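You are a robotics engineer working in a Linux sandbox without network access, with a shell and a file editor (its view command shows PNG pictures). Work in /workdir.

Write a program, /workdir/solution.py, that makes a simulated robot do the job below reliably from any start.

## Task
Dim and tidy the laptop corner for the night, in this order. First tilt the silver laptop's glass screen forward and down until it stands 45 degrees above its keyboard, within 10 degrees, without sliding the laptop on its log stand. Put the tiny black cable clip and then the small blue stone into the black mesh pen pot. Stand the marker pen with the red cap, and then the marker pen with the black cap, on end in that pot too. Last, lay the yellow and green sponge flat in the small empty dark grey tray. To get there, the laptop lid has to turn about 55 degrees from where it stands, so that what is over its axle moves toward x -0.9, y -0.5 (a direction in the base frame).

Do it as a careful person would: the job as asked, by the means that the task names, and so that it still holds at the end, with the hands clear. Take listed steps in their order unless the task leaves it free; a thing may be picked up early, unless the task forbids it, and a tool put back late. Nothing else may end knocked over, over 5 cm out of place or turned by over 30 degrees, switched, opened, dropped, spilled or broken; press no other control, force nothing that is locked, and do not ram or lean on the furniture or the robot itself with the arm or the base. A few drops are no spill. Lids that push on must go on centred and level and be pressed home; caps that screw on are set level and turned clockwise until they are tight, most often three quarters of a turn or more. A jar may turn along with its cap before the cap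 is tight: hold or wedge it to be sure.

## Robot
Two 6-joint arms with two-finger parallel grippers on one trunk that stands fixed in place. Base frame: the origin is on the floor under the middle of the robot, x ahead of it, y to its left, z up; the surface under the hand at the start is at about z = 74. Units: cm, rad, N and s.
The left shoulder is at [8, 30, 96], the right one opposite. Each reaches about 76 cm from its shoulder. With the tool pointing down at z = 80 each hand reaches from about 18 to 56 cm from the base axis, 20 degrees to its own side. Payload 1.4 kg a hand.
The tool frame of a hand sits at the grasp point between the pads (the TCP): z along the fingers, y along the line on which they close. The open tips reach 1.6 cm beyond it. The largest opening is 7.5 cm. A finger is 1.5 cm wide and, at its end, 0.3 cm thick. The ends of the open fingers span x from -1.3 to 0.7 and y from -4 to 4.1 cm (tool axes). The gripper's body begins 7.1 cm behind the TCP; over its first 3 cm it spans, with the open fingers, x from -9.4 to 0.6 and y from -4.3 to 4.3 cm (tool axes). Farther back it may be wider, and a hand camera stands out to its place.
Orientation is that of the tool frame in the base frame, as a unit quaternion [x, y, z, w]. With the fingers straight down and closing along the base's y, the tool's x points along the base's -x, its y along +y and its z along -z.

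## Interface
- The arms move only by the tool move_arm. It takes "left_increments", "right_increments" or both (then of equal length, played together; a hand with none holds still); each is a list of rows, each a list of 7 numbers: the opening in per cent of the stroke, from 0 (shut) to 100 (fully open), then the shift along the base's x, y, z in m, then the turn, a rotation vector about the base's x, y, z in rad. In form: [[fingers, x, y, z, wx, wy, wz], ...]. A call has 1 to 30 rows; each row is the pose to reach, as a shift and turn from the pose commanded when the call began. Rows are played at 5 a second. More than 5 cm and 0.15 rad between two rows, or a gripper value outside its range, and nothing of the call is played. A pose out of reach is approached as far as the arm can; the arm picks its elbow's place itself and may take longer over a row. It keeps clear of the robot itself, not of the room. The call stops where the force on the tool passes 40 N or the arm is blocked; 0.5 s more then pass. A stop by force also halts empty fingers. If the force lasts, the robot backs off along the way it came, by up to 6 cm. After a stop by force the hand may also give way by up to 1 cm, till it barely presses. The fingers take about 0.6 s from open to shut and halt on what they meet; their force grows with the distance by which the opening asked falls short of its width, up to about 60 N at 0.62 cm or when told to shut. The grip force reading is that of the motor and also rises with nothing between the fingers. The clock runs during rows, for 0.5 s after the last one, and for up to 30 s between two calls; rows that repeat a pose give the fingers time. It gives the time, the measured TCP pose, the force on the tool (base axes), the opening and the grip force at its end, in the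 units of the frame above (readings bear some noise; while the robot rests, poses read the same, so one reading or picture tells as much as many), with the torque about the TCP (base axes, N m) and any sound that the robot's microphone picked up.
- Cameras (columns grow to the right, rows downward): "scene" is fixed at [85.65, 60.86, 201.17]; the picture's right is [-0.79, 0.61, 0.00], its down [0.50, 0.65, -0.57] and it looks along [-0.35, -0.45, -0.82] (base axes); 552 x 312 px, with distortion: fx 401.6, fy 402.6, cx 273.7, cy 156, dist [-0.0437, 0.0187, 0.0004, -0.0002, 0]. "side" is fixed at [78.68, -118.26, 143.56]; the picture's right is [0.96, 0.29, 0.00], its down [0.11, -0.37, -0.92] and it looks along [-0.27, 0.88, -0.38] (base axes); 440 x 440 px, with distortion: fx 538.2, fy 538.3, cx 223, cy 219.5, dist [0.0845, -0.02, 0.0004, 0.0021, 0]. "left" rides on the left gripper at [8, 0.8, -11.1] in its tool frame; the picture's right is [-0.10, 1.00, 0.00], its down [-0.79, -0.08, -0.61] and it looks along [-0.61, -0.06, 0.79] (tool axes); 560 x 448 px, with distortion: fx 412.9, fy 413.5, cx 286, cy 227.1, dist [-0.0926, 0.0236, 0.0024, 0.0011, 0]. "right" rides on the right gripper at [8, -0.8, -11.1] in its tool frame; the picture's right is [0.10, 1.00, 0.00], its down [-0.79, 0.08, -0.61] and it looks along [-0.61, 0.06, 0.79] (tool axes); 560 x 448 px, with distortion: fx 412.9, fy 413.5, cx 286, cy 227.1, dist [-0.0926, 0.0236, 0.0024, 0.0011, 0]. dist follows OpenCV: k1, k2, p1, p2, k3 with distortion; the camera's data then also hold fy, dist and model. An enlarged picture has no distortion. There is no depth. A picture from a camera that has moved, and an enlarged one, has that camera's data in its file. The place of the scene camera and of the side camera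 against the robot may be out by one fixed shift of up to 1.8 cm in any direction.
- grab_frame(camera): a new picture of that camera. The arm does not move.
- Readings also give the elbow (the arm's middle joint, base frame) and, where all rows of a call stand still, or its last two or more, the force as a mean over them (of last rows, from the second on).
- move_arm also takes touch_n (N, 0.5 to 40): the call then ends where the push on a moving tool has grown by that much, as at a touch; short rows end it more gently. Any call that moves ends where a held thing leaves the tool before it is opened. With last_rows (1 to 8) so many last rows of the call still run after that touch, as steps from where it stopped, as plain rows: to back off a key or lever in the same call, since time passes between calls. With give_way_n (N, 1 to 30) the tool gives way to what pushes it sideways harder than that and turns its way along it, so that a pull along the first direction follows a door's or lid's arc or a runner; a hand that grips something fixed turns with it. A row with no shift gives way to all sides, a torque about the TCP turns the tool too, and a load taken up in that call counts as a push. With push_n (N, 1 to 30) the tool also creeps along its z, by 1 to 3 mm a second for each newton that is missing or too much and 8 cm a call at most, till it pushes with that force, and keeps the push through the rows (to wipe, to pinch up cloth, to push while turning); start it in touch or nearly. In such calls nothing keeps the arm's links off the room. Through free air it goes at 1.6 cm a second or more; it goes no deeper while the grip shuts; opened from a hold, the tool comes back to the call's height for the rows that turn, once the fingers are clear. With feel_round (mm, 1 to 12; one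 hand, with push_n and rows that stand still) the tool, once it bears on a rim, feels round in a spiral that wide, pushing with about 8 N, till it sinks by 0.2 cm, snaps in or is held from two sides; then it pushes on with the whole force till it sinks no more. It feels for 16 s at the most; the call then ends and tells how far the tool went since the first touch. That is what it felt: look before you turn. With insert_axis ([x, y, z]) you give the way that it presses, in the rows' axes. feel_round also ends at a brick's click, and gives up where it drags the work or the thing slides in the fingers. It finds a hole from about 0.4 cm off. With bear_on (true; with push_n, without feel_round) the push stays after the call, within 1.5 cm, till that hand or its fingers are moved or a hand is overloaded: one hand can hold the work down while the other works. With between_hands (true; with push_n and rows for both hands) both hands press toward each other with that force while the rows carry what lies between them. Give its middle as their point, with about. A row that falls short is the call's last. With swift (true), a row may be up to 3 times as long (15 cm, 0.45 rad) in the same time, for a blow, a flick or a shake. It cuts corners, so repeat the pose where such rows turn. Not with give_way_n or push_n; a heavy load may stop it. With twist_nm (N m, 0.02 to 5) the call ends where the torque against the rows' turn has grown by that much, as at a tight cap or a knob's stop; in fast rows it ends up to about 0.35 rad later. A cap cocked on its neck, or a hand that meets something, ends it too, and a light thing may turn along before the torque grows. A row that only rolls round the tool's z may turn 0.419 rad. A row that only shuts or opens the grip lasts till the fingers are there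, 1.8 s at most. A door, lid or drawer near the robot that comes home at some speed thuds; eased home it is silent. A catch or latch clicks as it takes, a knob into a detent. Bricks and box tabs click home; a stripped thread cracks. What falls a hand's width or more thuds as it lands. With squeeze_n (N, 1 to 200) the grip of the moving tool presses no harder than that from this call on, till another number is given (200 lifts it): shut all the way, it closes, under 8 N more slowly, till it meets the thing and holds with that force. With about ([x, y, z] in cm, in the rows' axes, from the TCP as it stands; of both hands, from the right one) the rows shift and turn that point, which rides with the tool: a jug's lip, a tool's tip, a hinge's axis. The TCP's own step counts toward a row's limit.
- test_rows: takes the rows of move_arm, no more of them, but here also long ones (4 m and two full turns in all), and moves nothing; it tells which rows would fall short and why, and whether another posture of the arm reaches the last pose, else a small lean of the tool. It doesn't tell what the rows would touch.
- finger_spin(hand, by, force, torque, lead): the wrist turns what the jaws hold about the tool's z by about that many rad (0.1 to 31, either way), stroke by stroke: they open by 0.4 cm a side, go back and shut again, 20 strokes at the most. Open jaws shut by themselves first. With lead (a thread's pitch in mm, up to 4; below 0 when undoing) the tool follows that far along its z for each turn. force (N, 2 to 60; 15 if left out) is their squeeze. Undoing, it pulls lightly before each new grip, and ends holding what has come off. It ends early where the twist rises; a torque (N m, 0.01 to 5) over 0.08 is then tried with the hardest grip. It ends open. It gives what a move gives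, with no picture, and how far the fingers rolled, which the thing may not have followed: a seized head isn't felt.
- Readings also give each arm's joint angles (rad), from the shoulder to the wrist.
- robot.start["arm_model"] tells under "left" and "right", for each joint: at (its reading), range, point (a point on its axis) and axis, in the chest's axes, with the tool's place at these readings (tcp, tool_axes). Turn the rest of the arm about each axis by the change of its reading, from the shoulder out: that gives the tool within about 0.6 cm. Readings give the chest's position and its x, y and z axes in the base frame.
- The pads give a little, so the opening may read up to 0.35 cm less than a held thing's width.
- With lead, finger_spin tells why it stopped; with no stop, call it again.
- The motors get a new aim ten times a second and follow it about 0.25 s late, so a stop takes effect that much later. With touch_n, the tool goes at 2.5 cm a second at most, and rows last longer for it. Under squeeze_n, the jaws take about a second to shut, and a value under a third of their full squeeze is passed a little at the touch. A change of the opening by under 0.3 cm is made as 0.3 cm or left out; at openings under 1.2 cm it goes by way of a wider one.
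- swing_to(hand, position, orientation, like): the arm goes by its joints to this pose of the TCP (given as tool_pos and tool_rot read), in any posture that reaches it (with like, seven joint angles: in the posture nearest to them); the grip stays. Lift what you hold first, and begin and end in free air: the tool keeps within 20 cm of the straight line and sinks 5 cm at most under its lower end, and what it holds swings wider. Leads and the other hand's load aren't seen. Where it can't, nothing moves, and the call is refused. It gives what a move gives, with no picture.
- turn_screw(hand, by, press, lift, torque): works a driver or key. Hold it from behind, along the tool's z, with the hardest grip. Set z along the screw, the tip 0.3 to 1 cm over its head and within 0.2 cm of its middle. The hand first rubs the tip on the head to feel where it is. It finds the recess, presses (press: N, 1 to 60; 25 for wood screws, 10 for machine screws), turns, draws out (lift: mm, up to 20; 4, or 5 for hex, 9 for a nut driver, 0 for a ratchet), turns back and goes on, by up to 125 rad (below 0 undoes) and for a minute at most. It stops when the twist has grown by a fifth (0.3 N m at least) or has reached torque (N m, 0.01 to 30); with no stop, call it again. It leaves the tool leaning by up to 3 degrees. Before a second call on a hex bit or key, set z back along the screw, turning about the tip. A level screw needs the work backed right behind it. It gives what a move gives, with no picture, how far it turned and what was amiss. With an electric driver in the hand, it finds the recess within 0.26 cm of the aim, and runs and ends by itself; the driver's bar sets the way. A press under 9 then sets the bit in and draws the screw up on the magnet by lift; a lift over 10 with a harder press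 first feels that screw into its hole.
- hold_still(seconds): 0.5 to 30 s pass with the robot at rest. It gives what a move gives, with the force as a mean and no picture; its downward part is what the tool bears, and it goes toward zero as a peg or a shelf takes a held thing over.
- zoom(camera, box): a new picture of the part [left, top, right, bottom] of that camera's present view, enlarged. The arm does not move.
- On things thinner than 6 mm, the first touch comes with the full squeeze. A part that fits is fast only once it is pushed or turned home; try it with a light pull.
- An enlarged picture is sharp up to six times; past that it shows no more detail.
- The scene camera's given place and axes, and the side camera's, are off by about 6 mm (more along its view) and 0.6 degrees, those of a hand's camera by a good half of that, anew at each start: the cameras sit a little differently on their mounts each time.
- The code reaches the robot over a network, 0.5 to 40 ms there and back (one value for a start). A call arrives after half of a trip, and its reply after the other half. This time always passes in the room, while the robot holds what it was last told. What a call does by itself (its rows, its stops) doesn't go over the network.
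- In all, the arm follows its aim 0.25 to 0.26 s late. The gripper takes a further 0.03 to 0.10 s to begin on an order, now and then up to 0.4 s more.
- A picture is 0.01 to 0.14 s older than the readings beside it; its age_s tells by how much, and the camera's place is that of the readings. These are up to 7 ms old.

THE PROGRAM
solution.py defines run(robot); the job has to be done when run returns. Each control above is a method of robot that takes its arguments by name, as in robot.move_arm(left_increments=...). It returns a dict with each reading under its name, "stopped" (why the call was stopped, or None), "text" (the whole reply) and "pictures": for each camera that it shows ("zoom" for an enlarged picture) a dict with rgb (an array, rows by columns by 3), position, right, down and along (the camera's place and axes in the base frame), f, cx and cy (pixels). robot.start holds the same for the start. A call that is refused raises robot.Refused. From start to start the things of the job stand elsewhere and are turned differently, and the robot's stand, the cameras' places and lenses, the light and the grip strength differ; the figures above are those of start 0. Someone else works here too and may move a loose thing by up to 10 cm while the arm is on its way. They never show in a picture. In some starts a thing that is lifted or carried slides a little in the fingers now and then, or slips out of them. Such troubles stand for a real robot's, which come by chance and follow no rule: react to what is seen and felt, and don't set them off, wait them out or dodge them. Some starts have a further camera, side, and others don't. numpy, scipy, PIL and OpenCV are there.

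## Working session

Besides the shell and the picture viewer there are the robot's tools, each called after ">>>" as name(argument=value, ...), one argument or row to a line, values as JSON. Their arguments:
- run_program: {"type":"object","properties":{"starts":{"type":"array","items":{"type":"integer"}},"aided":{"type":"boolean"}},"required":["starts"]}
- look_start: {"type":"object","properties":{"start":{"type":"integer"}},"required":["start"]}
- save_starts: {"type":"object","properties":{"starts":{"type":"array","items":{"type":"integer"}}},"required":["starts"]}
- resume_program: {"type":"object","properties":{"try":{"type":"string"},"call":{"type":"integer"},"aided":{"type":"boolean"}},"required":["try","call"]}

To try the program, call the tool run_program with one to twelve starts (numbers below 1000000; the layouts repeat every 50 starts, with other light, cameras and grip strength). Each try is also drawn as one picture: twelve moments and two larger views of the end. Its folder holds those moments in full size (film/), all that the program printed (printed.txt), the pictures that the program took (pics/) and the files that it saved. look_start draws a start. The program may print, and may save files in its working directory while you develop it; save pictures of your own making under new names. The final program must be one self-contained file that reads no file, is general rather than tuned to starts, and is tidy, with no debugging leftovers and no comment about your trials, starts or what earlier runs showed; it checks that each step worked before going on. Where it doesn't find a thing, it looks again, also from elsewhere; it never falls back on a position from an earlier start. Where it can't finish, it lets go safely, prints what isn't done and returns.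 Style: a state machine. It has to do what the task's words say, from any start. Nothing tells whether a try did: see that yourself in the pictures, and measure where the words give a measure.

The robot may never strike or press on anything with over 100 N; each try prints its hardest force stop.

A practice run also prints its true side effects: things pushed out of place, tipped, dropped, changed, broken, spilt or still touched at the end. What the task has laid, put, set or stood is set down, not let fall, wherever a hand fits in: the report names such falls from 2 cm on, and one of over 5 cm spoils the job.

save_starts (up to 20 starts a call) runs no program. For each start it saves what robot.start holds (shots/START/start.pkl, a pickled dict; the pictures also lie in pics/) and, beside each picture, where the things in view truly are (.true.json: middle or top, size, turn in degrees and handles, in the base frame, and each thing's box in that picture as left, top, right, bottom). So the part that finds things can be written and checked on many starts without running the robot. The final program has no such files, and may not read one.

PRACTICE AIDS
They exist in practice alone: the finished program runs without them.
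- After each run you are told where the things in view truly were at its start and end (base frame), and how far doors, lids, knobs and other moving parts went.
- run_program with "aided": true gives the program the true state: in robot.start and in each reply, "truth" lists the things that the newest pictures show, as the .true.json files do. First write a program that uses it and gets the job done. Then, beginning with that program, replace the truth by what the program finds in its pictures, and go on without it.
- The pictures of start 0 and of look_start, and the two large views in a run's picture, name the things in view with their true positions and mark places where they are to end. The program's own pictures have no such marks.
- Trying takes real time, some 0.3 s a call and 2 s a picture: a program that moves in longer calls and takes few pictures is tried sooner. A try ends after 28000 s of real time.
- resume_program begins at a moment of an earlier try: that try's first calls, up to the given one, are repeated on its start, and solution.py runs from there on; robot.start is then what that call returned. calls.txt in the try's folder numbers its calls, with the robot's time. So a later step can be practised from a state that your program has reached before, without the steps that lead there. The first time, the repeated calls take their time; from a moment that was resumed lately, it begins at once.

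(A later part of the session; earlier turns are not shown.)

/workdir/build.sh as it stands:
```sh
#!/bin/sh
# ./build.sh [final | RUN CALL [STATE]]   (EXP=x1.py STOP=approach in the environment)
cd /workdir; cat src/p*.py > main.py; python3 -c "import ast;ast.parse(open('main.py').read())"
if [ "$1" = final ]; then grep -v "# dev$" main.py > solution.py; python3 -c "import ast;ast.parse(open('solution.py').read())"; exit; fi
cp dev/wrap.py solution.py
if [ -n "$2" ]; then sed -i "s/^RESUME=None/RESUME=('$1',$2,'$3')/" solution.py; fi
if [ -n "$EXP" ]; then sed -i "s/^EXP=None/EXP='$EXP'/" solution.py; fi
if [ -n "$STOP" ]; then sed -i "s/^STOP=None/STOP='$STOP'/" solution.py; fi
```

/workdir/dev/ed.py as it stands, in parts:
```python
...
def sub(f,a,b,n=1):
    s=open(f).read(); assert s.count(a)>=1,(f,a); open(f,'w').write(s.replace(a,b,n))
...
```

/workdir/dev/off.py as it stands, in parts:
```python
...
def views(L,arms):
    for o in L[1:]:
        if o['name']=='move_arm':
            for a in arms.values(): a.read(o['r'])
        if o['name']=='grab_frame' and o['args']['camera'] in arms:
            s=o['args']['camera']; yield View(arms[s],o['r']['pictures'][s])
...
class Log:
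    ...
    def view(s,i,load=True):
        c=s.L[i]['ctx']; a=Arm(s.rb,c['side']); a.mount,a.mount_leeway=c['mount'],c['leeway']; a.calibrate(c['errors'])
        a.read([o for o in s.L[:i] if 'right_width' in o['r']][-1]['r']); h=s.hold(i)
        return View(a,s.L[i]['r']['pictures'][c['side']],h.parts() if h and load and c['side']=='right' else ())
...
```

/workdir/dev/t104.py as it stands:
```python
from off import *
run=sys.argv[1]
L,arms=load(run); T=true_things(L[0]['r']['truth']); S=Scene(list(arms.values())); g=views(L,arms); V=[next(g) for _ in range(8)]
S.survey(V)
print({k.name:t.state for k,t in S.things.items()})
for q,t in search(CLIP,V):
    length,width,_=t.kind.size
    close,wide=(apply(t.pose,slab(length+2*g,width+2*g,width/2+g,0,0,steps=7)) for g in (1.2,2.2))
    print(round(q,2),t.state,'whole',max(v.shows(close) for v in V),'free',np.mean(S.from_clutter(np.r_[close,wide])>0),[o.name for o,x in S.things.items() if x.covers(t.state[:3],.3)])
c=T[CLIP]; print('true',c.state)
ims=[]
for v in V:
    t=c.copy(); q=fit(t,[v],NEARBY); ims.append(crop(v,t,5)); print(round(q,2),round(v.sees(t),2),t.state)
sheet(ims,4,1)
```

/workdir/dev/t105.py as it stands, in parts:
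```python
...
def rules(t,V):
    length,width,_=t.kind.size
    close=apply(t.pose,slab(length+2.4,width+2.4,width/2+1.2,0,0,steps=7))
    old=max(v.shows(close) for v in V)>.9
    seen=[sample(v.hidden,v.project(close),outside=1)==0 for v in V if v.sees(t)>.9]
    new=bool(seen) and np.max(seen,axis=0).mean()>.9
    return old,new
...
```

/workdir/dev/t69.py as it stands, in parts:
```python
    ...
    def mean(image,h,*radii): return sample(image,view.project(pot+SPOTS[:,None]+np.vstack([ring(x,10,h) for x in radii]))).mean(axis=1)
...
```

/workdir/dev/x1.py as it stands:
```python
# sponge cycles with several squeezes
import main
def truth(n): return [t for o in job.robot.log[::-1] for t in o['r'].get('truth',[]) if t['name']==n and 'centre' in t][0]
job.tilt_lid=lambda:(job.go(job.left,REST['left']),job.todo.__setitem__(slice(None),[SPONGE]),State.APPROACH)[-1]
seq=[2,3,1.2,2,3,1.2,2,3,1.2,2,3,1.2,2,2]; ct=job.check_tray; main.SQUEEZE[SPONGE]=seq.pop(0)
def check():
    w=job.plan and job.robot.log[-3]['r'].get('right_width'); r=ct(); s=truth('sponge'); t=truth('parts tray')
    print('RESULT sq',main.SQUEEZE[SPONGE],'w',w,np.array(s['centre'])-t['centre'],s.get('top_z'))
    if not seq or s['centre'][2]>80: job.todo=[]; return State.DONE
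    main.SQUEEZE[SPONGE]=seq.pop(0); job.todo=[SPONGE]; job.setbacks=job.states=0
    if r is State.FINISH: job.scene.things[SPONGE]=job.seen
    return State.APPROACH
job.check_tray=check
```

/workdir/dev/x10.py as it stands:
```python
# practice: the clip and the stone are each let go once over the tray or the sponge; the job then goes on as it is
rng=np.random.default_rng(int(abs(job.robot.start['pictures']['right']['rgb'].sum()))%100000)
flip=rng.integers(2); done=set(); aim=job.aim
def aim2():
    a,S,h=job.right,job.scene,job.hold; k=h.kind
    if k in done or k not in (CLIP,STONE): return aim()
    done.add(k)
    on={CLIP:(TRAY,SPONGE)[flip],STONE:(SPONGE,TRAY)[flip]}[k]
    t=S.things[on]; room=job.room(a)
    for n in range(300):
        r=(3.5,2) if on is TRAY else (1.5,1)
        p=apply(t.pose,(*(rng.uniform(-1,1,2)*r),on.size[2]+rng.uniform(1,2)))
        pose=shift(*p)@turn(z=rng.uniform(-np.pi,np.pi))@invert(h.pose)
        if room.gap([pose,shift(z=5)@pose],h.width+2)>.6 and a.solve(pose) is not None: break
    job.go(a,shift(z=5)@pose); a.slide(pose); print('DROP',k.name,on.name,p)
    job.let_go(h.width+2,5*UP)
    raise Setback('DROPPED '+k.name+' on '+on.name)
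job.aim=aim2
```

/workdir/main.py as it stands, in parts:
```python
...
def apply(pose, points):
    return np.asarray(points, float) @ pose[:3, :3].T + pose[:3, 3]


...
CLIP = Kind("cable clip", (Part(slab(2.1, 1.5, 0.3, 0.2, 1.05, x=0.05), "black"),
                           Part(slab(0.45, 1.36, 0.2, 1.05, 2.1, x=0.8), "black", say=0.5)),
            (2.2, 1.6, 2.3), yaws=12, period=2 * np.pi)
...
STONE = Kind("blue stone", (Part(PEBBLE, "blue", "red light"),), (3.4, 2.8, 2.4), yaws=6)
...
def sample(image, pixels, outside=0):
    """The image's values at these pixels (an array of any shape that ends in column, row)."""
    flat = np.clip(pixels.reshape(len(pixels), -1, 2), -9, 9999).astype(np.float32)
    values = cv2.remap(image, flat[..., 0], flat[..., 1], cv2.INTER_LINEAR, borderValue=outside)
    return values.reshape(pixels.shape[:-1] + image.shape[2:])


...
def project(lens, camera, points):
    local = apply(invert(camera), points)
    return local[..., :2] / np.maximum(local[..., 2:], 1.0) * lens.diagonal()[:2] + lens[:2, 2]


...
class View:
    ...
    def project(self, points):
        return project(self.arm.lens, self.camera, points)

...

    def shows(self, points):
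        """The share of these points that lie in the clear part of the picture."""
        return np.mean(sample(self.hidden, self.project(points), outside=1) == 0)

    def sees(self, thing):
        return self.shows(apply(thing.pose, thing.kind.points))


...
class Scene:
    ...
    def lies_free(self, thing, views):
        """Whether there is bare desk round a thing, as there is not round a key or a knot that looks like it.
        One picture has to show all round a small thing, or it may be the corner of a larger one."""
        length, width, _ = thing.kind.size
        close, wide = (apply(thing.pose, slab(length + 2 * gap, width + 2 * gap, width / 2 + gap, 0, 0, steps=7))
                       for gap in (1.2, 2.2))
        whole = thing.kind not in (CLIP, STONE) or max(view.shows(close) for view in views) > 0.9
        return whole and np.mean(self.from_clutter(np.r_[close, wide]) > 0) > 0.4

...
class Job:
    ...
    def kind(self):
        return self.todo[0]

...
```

```bash
cd /workdir && cat > /tmp/e.py <<'EOF'
from ed import *
sub(S,'''        One picture has to show all round a small thing, or it may be the corner of a larger one."""''','''        The pictures of a small thing have to show all round it, or it may be the corner of a larger one."""''')
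sub(S,'''        whole = thing.kind not in (CLIP, STONE) or max(view.shows(close) for view in views) > 0.9
''','''        shown = [view.clear(close) & (view.sees(thing) > 0.9) for view in views]
        whole = thing.kind not in (CLIP, STONE) or np.any(shown, axis=0).mean() > 0.9
''')
sub(V,'''    def shows(self, points):
        """The share of these points that lie in the clear part of the picture."""
        return np.mean(sample(self.hidden, self.project(points), outside=1) == 0)

    def sees(self, thing):
        return self.shows(apply(thing.pose, thing.kind.points))
''','''    def clear(self, points):
        """Which of these points lie in the clear part of the picture."""
        return sample(self.hidden, self.project(points), outside=1) == 0

    def sees(self, thing):
        return self.clear(apply(thing.pose, thing.kind.points)).mean()
''')
EOF
PYTHONPATH=dev python3 /tmp/e.py; grep -n "shows(" src/*.py; ./build.sh; cd dev; sed -i 's/max(v.shows(close) for v in V)/max(v.clear(close).mean() for v in V)/' t104.py t105.py; python3 t104.py 054_start231 | head -2; cat ../src/p5_plans.py
```

```text
{'pen pot': array([54.28, -3.05, 74.  , -0.03,  0.  ]), 'sponge': array([30.24, -9.32, 73.94,  0.11,  0.  ]), 'tray': array([ 55.35, -26.07,  74.  ,   1.33,  -0.  ]), 'marker with the red cap': array([ 33.94, -19.92,  74.01,   3.21,   0.  ]), 'marker with the black cap': array([47.03, -6.84, 73.99,  1.5 ,  0.  ]), 'blue stone': array([32.8 ,  0.49, 74.  ,  2.03, -0.  ]), 'cable clip': array([ 38.93, -12.97,  74.  ,   1.8 ,   0.  ])}
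0.92 [ 38.88 -12.99  74.     1.74   0.  ] whole 0.8214285714285714 free 1.0 ['cable clip']
# ------------------------------------------------------------------------------------ plans

CLUTTER_HEIGHT = 6.5                 # taken for whatever stands on the desk and is not known
AMPLE = 2.5                          # more clearance than this is no better
ARMS_APART = 2.5                     # the robot halts an arm this near to the other
HOVER = 6.0
HOOK = (FINGER_EDGE, 0, -2.3)        # the point of the fingers that draws the lid


@dataclass
class Hold:
    """A thing in the hand: its pose in tool axes and, for a marker, which end is its foot."""
    kind: Kind
    pose: np.ndarray
    foot: int = 0
    width: float = 0.0

    def __post_init__(self):
        """The fingers centre what they grip, and square it up if it is long."""
        inside = (0, 0, self.kind.size[2] / 2)
        middle, side = apply(self.pose, inside), self.pose[:3, 1]
        if self.kind in (*MARKERS, SPONGE):
            self.pose = turn(*np.cross(side, (0, np.sign(side[1]), 0))) @ self.pose
        self.pose = placed(self.pose, middle * [1, 0, 1], inside)

    def parts(self):
        return [apply(self.pose, part.points) for part in self.kind.parts]

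    def ends(self):
        """A marker's foot and head in tool axes."""
        return apply(self.pose, [(end * MARKER_END, 0, MARKER_AXIS) for end in (self.foot, -self.foot)])

    def spheres(self):
        length, width, height = self.kind.size
        radius = min(width, height) / 2
        xs = np.linspace(radius - length / 2, length / 2 - radius, int(length / radius) - 1)
        points = list(product(xs, {radius - width / 2, width / 2 - radius}, (height / 2,)))
        return np.c_[apply(self.pose, points), np.full(len(points), radius)]


def find_held(view, tool, hold):
    """The hold of a marker as the other hand's camera shows it, or None. It may have turned between the fingers."""
    grip = np.array([apply(invert(hold.pose), (0, 0, 0))[0], 0, MARKER_AXIS])
    kind = replace(hold.kind, parts=tuple(replace(part, points=part.points - grip) for part in hold.kind.parts))
    camera, view.camera = view.camera, invert(tool @ hold.pose @ shift(*grip)) @ view.camera
    leeway = np.array([0.7, 0.5, 0.7, 0.04, 0.1])
    fits = [refine(Thing(kind, (x, 0, 0, 0, pitch), "tone"), [view], (12, 7, 4), leeway)
            for x in (0, -0.9, 0.9) for pitch in np.arange(-7, 8) * 0.09]
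    quality, best = max(((edge_match(marker, [view]) - np.abs(marker.state) @ (0.03, 0.03, 0.03, 0, 0.1), marker)
                         for marker in fits), key=lambda fit: fit[0])
    view.camera = camera
    print("held", round(quality, 2), best.state)  # dev
    return replace(hold, pose=hold.pose @ shift(*grip) @ best.pose @ shift(*-grip)) if quality > 0.4 else None


def resting(kind, pose):
    return Thing(kind, (*pose[:2, 3], DESK, np.arctan2(pose[1, 0], pose[0, 0]), 0))


@dataclass
class Plan:
    """A pose for the tool, how good it is and how far the fingers are open there."""
    score: float
    pose: np.ndarray
    opening: float = 0.0
    hold: Hold = None
    heading: float = 0.0             # for a marker, the way in which the hand faces
    way_in: list = None              # its foot's places, from the pot's middle, with its directions there ...
    way_up: list = None              # ... and the same once the foot is down


def best_of(plans):
    return max(filter(None, plans), key=lambda plan: plan.score, default=None)


def outside(excess):
    """The signed distance from a box, given by how much a point exceeds it along each axis."""
    return np.linalg.norm(np.maximum(excess, 0), axis=-1) + np.minimum(excess.max(axis=-1), 0)


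class Room:
    """Everything that an arm and its load have to keep clear of."""

    def __init__(self, scene, arm, hold=None, ignore=(), hollow_tray=False):
        self.arm, self.scene = arm, scene
        self.load = hold.spheres() if hold else np.zeros((0, 4))
        self.pot = scene.things.get(POT)
        boxes = [(shift(0, 0, 75.5), (35, 86, 20))]           # the robot halts an arm this near to its own stand
        for kind, thing in scene.things.items():
            if kind is LID:
                level = shift(*thing.state[:3]) @ turn(z=thing.state[3])
                boxes.append((level @ shift(10.5, 0, -5.2), (24.5, LID_WIDTH + 1, 11)))
                if kind not in ignore:
                    boxes.append((thing.pose @ shift(x=LID_LENGTH / 2), (LID_LENGTH + 0.5, LID_WIDTH + 0.5, 1.4)))
            elif kind is TRAY and hollow_tray:
                boxes += [(thing.pose @ shift(*middle), size) for middle, size in TRAY_WALLS]
            elif kind is not POT and kind not in ignore:
                boxes.append((thing.pose @ shift(z=kind.size[2] / 2), kind.size))
        self.boxes = np.array([invert(pose)[:3] for pose, _ in boxes])
        self.halves = np.array([size for _, size in boxes]) / 2
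        other = next(other for other in scene.arms if other is not arm)
        fingers = [(*apply(other.tool(), (x, y * other.width, z)), radius)
                   for x, z, radius in ((-0.5, 0, 1.8), (-2.5, -4, 3.3)) for y in (-0.5, 0.5)]
        markers = [(*point + self.pot.state[:3], MARKER_RADIUS) for point in chain(*scene.standing.values())]
        self.spheres = np.r_[other.skin(other.joints, other.width)[-25:], fingers] + [0, 0, 0, ARMS_APART]
        self.spheres = np.vstack([self.spheres, *markers])

    def distances(self, points):
        """How far each point is from the nearest thing, the desk's top aside."""
        local = np.einsum("bij,pj->pbi", self.boxes[..., :3], points) + self.boxes[..., 3]
        distances = [outside(np.abs(local) - self.halves).min(axis=1),
                     outside(np.c_[self.scene.from_clutter(points), points[:, 2] - DESK - CLUTTER_HEIGHT]),
                     (np.linalg.norm(points[:, None] - self.spheres[:, :3], axis=2) - self.spheres[:, 3]).min(axis=1)]
        if self.pot:
            radius = np.linalg.norm(points[:, :2] - self.pot.state[:2], axis=1)
            wall = np.abs(radius - POT_RADIUS + POT_WALL / 2) - POT_WALL / 2
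            distances.append(outside(np.c_[wall, points[:, 2] - DESK - POT_HEIGHT]))
        return np.min(distances, axis=0)

    def clearance(self, joints, width, landing=False):
        """The least gap round the arm and its load. On landing, load and fingertips may meet the desk."""
        skin = self.arm.skin(joints, width)
        hand = skin[:-7]
        shoulder = 5 + 2 * ramp(hand[:, 2], 108, 102)
        column = np.linalg.norm(hand[:, :2] - self.arm.base[:2], axis=1) - hand[:, 3] - shoulder
        if not landing:
            skin = np.r_[skin, np.c_[apply(self.arm.tool(joints), self.load[:, :3]), self.load[:, 3]]]
        above = skin[:, 2] - skin[:, 3] - DESK + (skin[:, 3] < 1.3) * (AMPLE if landing else 0)
        return min((self.distances(skin[:, :3]) - skin[:, 3]).min(), above.min(), column.min())

    def gap(self, poses, width, landing=False):
        """The least clearance in these poses, up to what is ample; below 0 if one is out of reach."""
        gap = AMPLE
        for pose in poses:
            joints = self.arm.solve(pose)
            if joints is None or gap < 0:
                return -99.0
            limit = np.minimum(joints - JOINT_LOW, JOINT_HIGH - joints).min()
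            gap = min(gap, 30 * limit, max(0.35, 25 * (joints[2] - STRETCHED)), self.clearance(joints, width, landing))
        return gap

    def raised(self, joints, height, width):
        """The readings at which the hand has risen by up to a height, drawing back where that keeps it clearer."""
        arm, best = self.arm, (-np.inf, joints)
        for share, back in product((1, 0.5), (0, 4, 8)):
            option = arm.solve(shift(*(height * share * UP - back * toward(joints[0]))) @ arm.tool(joints))
            if option is not None and option[2] > STRETCHED + 0.1:
                gaps = np.minimum([self.clearance(step, width) for step in np.linspace(joints, option, 6)[1:]], AMPLE)
                best = max(best, (gaps.min() + gaps.mean() + 2 * share - 0.1 * back, option), key=lambda rise: rise[0])
        return best[1]

    def route(self, goal, width):
        """A joint path to the goal that keeps clear of everything."""
        arm = self.arm

        def margin(path):
            steps = [arm.joints] + arm.subdivide(arm.joints, path, 2.5)
            gaps = np.array([self.clearance(joints, width) for joints in steps])
            count = np.arange(len(steps))
            needed = np.minimum(np.minimum(gaps[0] + 0.5 * count, gaps[-1] + 0.5 * count[::-1]), AMPLE + 1)
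            return (gaps - needed).min() + 0.4

        hubs = [arm.solve(placed(pointing(0, tilt), arm.base + (x, 0, 4))) for x, tilt in ((28, 0.3), (32, 0.9))]
        paths = chain([[goal]], ([self.raised(arm.joints, height, width), *hub, self.raised(goal, height, width), goal]
                                 for hub in ([], hubs[:1], hubs[1:]) for height in (4, 9, 15)))
        best = (-np.inf, None)
        for path in paths:
            best = max(best, (margin(path), path), key=lambda option: option[0])
            if best[0] >= 0:
                break
        if best[0] < -2.0:
            raise Cornered("there is no clear way")
        return best[1]

    def distrust(self, pose):
        """What a pose loses by being like those that have failed."""
        steps = [difference(pose, failed) for failed in self.scene.failures]
        return sum(2 * np.exp(-np.linalg.norm(step[:3]) / 2 - np.linalg.norm(step[3:]) / 0.3) for step in steps)

    def bearing(self, point):
        return np.arctan2(*(point[:2] - self.arm.base[:2])[::-1])


def share_in_view(arm, pose, hidden, points):
    """The share of these points that the camera would show in a pose of the tool."""
    return np.mean(sample(hidden, project(arm.lens, pose @ arm.camera_mount(), points), outside=1) == 0)


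def viewpoints(room, thing, width, load=(), like=None):
    """Poses from which the hand's camera sees a thing well, the best first; if possible, turned like a given one."""
    arm, corners = room.arm, apply(thing.pose, thing.kind.points)
    hidden, mount, middle = hand_mask(arm, width, load), arm.camera_mount(), corners.mean(axis=0)
    marks = np.r_[corners, (corners + np.roll(corners, 4, axis=0)) / 2]
    turns = [(pointing(room.bearing(middle) + turned, tilt), 2 + abs(turned))
             for turned in (0, -0.5, 0.5, -1.0, 1.0) for tilt in (-0.15, 0.05, 0.25, 0.45)]
    plans = []
    for (pose, cost), distance, pixel in product(turns + ([] if like is None else [(like, 0)]), (23, 28, 34, 41),
                                                 ((286, 100), (286, 135), (130, 120), (440, 120))):
        ray = np.linalg.solve(arm.lens, (*pixel, 1))
        pose = placed(pose, middle, apply(mount, distance * ray / np.linalg.norm(ray)))
        shown = share_in_view(arm, pose, hidden, marks)
        if shown < 0.6 or room.gap([pose], width) < AMPLE:
            continue
        sight = np.linspace(middle, apply(pose, mount[:3, 3]), 12)[1:7]
        blocked = thing.kind is not POT and room.distances(sight + [0, 0, 1.5]).min() < 1.5
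        plans.append(Plan(20 * shown - 0.1 * distance - cost - abs(pixel[0] - 286) / 200 - 5 * blocked, pose))
    poses = []
    for plan in sorted(plans, key=lambda plan: -plan.score):
        if all(np.linalg.norm((plan.pose @ mount - pose @ mount)[:2, 3]) > 11 for pose in poses):
            poses.append(plan.pose)
    return poses


def watchpoints(room, tool, hold):
    """Poses from which a hand's camera sees, from the side, the other hand hold a marker over the pot."""
    arm, pot = room.arm, room.pot
    marker = np.linspace(*apply(tool, hold.ends()), 6)
    points = np.r_[pot.state[:3] + ring(5, 8, POT_HEIGHT), pot.state[:3] + ring(4, 4), marker]
    hidden, mount = hand_mask(arm, STROKE), arm.camera_mount()
    middle, plans = pot.state[:3] + (POT_HEIGHT + 2) * UP, []
    for heading, tilt, distance, row in product(
            np.arange(-1.6, -0.1, 0.2), (0.2, 0.35, 0.5, 0.65, 0.8), (27, 32, 38, 45, 53), (150, 190)):
        ray = np.linalg.solve(arm.lens, (286, row, 1))
        pose = placed(pointing(heading, tilt), middle, apply(mount, distance * ray / np.linalg.norm(ray)))
        shown = share_in_view(arm, pose, hidden, points)
        gap = room.gap([pose, shift(z=3) @ pose, shift(y=-2) @ pose], STROKE) if shown > 0.85 else 0
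        if gap < 1.2:
            continue
        eye = apply(pose, mount[:3, 3])
        lines = np.linspace(points[:-1], eye, 16)[4:]
        blocked = np.mean((room.distances(lines.reshape(-1, 3)) < 1).reshape(len(lines), -1).any(axis=0))
        sight = (middle - eye) / distance
        sideways = abs(sight @ tool[:3, 1]) / np.linalg.norm(sight[:2])
        score = 10 * (shown - blocked) + 5 * sideways + 2 * gap - 0.07 * distance - 4 * abs(sight[2] + 0.6)
        plans.append(Plan(score, pose))
    return [plan.pose for plan in sorted(plans, key=lambda plan: -plan.score)]


def pinch(spot, heading, tilt, lean, depth, opening):
    """The pose whose fingers close on a spot, with their lowest corner this far below it."""
    pose = turn(z=heading) @ turn(x=lean) @ pointing(0, tilt)
    beyond = depth - FINGER_EDGE * abs(np.sin(tilt)) - opening / 2 * abs(np.sin(lean))
    return placed(pose, spot, (0, 0, TIP + beyond / pose[2, 2]))


def grasps(room, thing):
    """The ways to take a thing. Where it has fallen onto another, nothing may come between the closing fingers."""
    kind, yaw = thing.kind, thing.state[3]
    if kind in MARKERS:
        ways = [((end * (MARKER_END - 1.9), 0, MARKER_AXIS), yaw + (end < 0) * np.pi, -end, 0.2 * (end < 0))
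                for end in (1, -1)]
        ways += [((0, 0, MARKER_AXIS), yaw + turned, 0, 0) for turned in (0, np.pi)]
        depth, openings = 0.8, (4.6, 3.5)
    elif kind is SPONGE:
        ways = [((x, 0, 2.3), yaw + turned, 0, 0.3 * abs(x)) for x in (0, -2, 2) for turned in (0, np.pi)]
        depth, openings = 0.7, (STROKE,)
    elif kind is STONE:
        ways = [((0, 0, 1.2), yaw + turned, 0, 0.8 * abs(np.sin(turned))) for turned in np.arange(12) * np.pi / 6]
        depth, openings = 0.9, (5.6, 4.8)
    else:
        ways = [((0, 0, 0.7), yaw + k * np.pi / 4, 0, cost) for k, cost in enumerate((0, 3, 0.5, 3) * 2)]
        depth, openings = 0.55, (4.6, 3.8)
    tilts, leans = (-0.42, -0.28, -0.14, 0, 0.14, 0.28, 0.42, 0.6), (0,) if kind is SPONGE else (0, -0.2, 0.2)
    plans = []
    for (spot, heading, foot, cost), tilt, lean, opening in product(ways, tilts, leans, openings):
        pose = pinch(apply(thing.pose, spot), heading, tilt, lean, depth, opening)
        gap = room.gap([pose, shift(z=HOVER) @ pose], opening, landing=True)
        if gap > 0 and thing.cue:
            gap = min(gap, *(room.gap([pose], width, True) for width in np.linspace(kind.size[1], opening, 3)[:2]))
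        if gap > 0:
            cost += 0.3 * (openings[0] - opening) + 5 * abs(lean) + (0 if kind in MARKERS else 1.5 * abs(tilt))
            cost += 0.2 * abs(wrapped(heading - room.bearing(thing.state)))
            cost += room.distrust(pose)
            plans.append(Plan(gap - cost, pose, opening, Hold(kind, invert(pose) @ thing.pose, foot, kind.size[1])))
    return sorted(plans, key=lambda plan: -plan.score)


def plan_lowering(room, hold):
    """The pose that holds a small thing as deep in the pot as the fingers can go and open. The far side
    is best: it leaves the near side of the floor to the markers."""
    rim, opening = np.r_[room.pot.state[:2], DESK + POT_HEIGHT], hold.width + 0.7
    options = product((0, -0.3, 0.3), (0.25, 0.4, 0.55, 0.7, 0.85), np.arange(0.5, 4.1, 0.5), (0, 0.6, 1.2, 1.8))
    best = None
    for score, turned, tilt, depth, far in sorted(((o[2] + 1.3 * o[3] - abs(o[0]), *o) for o in options), reverse=True):
        if best and best.score > score + 8:
            break
        heading = room.bearing(rim) + turned
        pose = placed(pointing(heading, tilt), rim - depth * UP + far * toward(heading), (0, 0, TIP))
        gap = room.gap([pose, shift(z=depth + 3) @ pose], opening)
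        if gap > 0.3:
            best = best_of((best, Plan(score + 10 * min(gap, 0.8) - room.distrust(pose), pose, opening)))
    return best


def floor_room(scene, spots):
    """How much room a marker's foot has at these spots of the pot's floor."""
    taken = [(*spot, 1.75 if kind is STONE else 1.3) for kind, spot in scene.lying.items()]
    taken += [(*points[0, :2], MARKER_RADIUS - 0.1) for points in scene.standing.values()]
    taken = np.array(taken + [(*spot, 0.6) for spot in scene.blocked] + [(99, 99, 0)])
    return (np.linalg.norm(spots[:, None, :2] - taken[:, :2], axis=2) - taken[:, 2]).min(axis=1) - MARKER_RADIUS


def landings(scene, bearing):
    """Spots by the pot's wall at which a marker's foot may come down, with their scores. The first
    marker leaves a good spot to the second, if it can a nearer one."""
    spots = ring(2.8, 24, POT_FLOOR)
    free = floor_room(scene, spots)
    scores = 4 * np.tanh(1.2 * free + 0.25)
    if not scene.standing:
        left = np.minimum(free, np.linalg.norm(spots[:, None] - spots, axis=2) - 2.4)
        second = (2.5 * np.tanh(1.2 * left + 0.25) - 0.15 * spots @ toward(bearing)).max(axis=1)
        scores += second - second.max()
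    return zip(spots, scores)


def beside_marker(scene, way):
    """What a marker's way scores by keeping clear of one that stands in the pot. A nudge does little harm."""
    swept = np.array([foot + np.linspace(0, 1.4, 12)[:, None] * lean for foot, lean in way]).reshape(-1, 1, 3)
    gaps = [np.linalg.norm(swept - other, axis=-1).min() - 2 * MARKER_RADIUS for other in scene.standing.values()]
    return min(gaps + [1.0]) + 2 * min(gaps + [0.0])


def ways_in(scene, spot):
    """The ways, with their scores, on which a marker's foot goes from over the rim to a spot of the floor."""
    heights = (5.4, 4.2, 2.4, 0.6, -1.3) if scene.standing else (3.0, 1.8, 0.6, -1.3)
    for entry, share in product(np.r_[ring(2.1, 12, POT_HEIGHT), ring(1.1, 6, POT_HEIGHT)], (0.5, 0.8)):
        gate, lean = entry * [share, share, 1], entry - spot
        places = [gate + height * UP for height in heights] + [(entry + spot) / 2 + 1.2 * UP]
        way = [(place, lean) for place in places + [spot + height * UP for height in (3.2, 1.3, 0)]]
        past = min([np.linalg.norm((gate - other[-1])[:2]) - 2.9 for other in scene.standing.values()] + [0])
        if np.linalg.norm(lean[:2]) < 3.6:
            cost = 2 * np.linalg.norm(gate[:2]) * (share - 0.5) + 0.4 * np.linalg.norm((entry - 0.4 * spot)[:2])
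            yield beside_marker(scene, way[3:]) + 3 * past - cost, way


def ways_up(scene, spot, bearing):
    """The ways, with their scores, on which a marker's foot slides inward from a spot and its head goes toward
    the rim, where it comes to rest. The first marker sweeps the middle of the floor clear on its way. One that
    does not lean straight outward may roll along the rim."""
    for inward, turned in product((0.42, 0.65, 0.8), (0, 0.6, -0.6, 1.2, -1.2, 2.0, -2.0, np.pi)):
        foot, rest = spot * [inward, inward, 1], apply(turn(z=turned), spot * [0.82, 0.82, 0]) + POT_HEIGHT * UP
        swept, lean = foot if scene.standing else spot * [0.12, 0.12, 1], rest - foot
        way = [(swept + 0.4 * UP, lean), (foot + 0.4 * UP, lean), (foot, lean)]
        crowded = -min(floor_room(scene, foot[None])[0] + 0.3, 0) if scene.standing else -0.3 * rest @ toward(bearing)
        yield beside_marker(scene, way) - 0.8 * np.linalg.norm(lean[:2]) - 4 * inward - 1.5 * abs(turned) - crowded, way


def standing_pose(hold, heading, foot, lean):
    """The pose that holds a marker with its foot at a place and its head in a direction from there."""
    ends = hold.ends()
    axis = (ends[1] - ends[0]) / (2 * MARKER_END)
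    pose = pointing(heading, np.arctan2(-axis[0], -axis[2]))
    return placed(turn(*np.cross(pose[:3, :3] @ axis, lean / np.linalg.norm(lean))) @ pose, foot, ends[0])


def plan_standing(scene, room, hold):
    """The way on which a marker goes to a free spot of the pot's floor and is set upright there."""
    middle, opening = room.pot.state[:3], hold.width + 1.6
    bearing = room.bearing(middle)

    def first_clear(ways, heading, steps):
        for score, way in ways:
            poses = (standing_pose(hold, heading, middle + way[step][0], way[step][1]) for step in steps)
            gap = room.gap(poses, opening, landing=True)
            if gap > 0.25:
                return score + 2 * min(gap, 1.0), way
        return -np.inf, None

    options = []
    for spot, score in landings(scene, bearing):
        inward, upward = (sorted(ways, key=lambda way: -way[0])[:10]
                          for ways in (ways_in(scene, spot), ways_up(scene, spot, bearing)))
        options += [(score - 0.5 * abs(turned), inward, upward, bearing + turned)
                    for turned in (0, -0.35, 0.35, -0.7, 0.7)]
    best = None
    for score, inward, upward, heading in sorted(options, key=lambda o: -(o[0] + o[1][0][0] + o[2][0][0]))[:60]:
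        if best and best.score > score + inward[0][0] + upward[0][0] + 3.2:
            break
        up_score, way_up = first_clear(upward, heading, (-1, 0))
        in_score, way_in = first_clear(inward if way_up else (), heading, (-1, 0, -5, -3))
        if way_in:
            pose = standing_pose(hold, heading, middle + way_in[-1][0], way_in[-1][1])
            score += in_score + up_score - room.distrust(pose)
            best = best_of((best, Plan(score, pose, opening, None, heading, way_in, way_up)))
    return best


def plan_laying(room, hold, tray):
    """The pose that lays the sponge in the tray. Where the arm must lean to reach it, the near edge lands first."""
    near = np.sign(apply(invert(tray.pose), room.arm.base)[1])
    edge = near * SPONGE.size[1] / 2
    plans = []
    for turned, lean, along in product((0, np.pi), (0, 0.1, 0.2, 0.3, 0.4), (0, -0.7, 0.7)):
        rest = shift(along, edge - 0.6 * near * lean, TRAY_FLOOR) @ turn(x=-near * lean) @ shift(y=-edge)
        pose = tray.pose @ rest @ turn(z=turned) @ invert(hold.pose)
        gap = room.gap([pose, shift(z=HOVER) @ pose], STROKE, landing=True)
        if gap > 0.3:
            plans.append(Plan(min(gap, 1.5) - 6 * lean - 0.7 * abs(along) - room.distrust(pose), pose, STROKE))
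    return best_of(plans)


def plan_placing(scene, arm, hold):
    """The pose that takes a held thing to where it belongs, or None."""
    if hold.kind is SPONGE:
        return plan_laying(Room(scene, arm, hold, (SPONGE, TRAY)), hold, scene.things[TRAY])
    room = Room(scene, arm, hold, (hold.kind,))
    if hold.kind in MARKERS:
        return plan_standing(scene, room, hold) if hold.foot else None
    return plan_lowering(room, hold)


def plan_grasp(scene, arm, thing):
    """The best way to take a thing, and whether the thing can then be placed without taking it anew."""
    under = [kind for kind in (TRAY, SPONGE) if kind in scene.things and scene.things[kind].covers(thing.state[:3], 0)]
    in_tray = thing.cue and thing.kind is not SPONGE
    options = grasps(Room(scene, arm, ignore=(thing.kind, *under), hollow_tray=in_tray), thing)
    if thing.kind in (CLIP, STONE) or not options:
        return next(iter(options), None), True
    firsts = {}
    for option in options:
        firsts.setdefault(tuple(np.round(option.hold.pose[[0, 0, 2], [3, 0, 0]] * [0.5, 1, 10])), option)
    pairs = ((option, plan_placing(scene, arm, option.hold)) for option in firsts.values())
    placeable = (replace(option, score=option.score + placing.score) for option, placing in pairs if placing)
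    direct = best_of(islice(placeable, 5))
    return (direct, True) if direct else (options[0], False)


def plan_setting_down(room, hold, count=12):
    """Poses that put a held thing back on a bare part of the desk, lying as it lay before."""
    plans = []
    for x, y, yaw in product(np.arange(29, 48, 3), np.arange(-45, -10, 3), np.arange(8) * np.pi / 4):
        rest = shift(x, y, DESK + 0.1) @ turn(z=yaw)
        pose = rest @ invert(hold.pose)
        spheres = hold.spheres()
        free = (room.distances(apply(pose, spheres[:, :3])) - spheres[:, 3]).min()
        if free > 1.5:
            plans.append(Plan(min(free, 4.0) - 0.05 * np.hypot(x - 36, y + 28), pose, hold.width + 1.6))
    plans.sort(key=lambda plan: -plan.score)
    reachable = (plan for plan in plans if room.gap([plan.pose, shift(z=HOVER) @ plan.pose], plan.opening, True) > 1)
    return list(islice(reachable, count))


def plan_tilting(room, lid, angle):
    """Poses in which a finger's straight edge hooks over the lid's top edge and draws it to an angle. The
    steeper the fingers, the better they hook; the nearer the lid's middle, the less they turn the laptop."""
    options = product((0, -5, -8), (0, -0.15, -0.3, -0.45), np.linspace(0.6, 1.3, 8))
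    for along, turned, tilt in sorted(options, key=lambda o: 0.004 * o[0] ** 2 + o[1] ** 2 + max(o[2], 3 * o[2] - 2.2)):
        poses = []
        for share in np.linspace(0, 1, 14):
            now = (lid.state[4] + 3 * DEG) * (1 - share) + angle * share
            edge = apply(thing_pose(np.r_[lid.state[:4], now]), (LID_LENGTH, along, 0.3))
            pose = pointing(lid.state[3] + np.pi + turned, tilt * (1 - share) + 0.8 * share)
            poses.append(placed(pose, edge, HOOK))
        poses = [shift(z=4.5) @ poses[0], *poses, shift(z=5) @ poses[-1]]
        if room.gap(poses, 0) >= AMPLE:
            return poses
    return None
```

```bash
cd /workdir && cp -r src dev/src_v7
./build.sh; grep -n "^EXP\|^RESUME\|^STOP" solution.py
```

```text
7:RESUME=None
8:STOP=None
9:EXP=None
```

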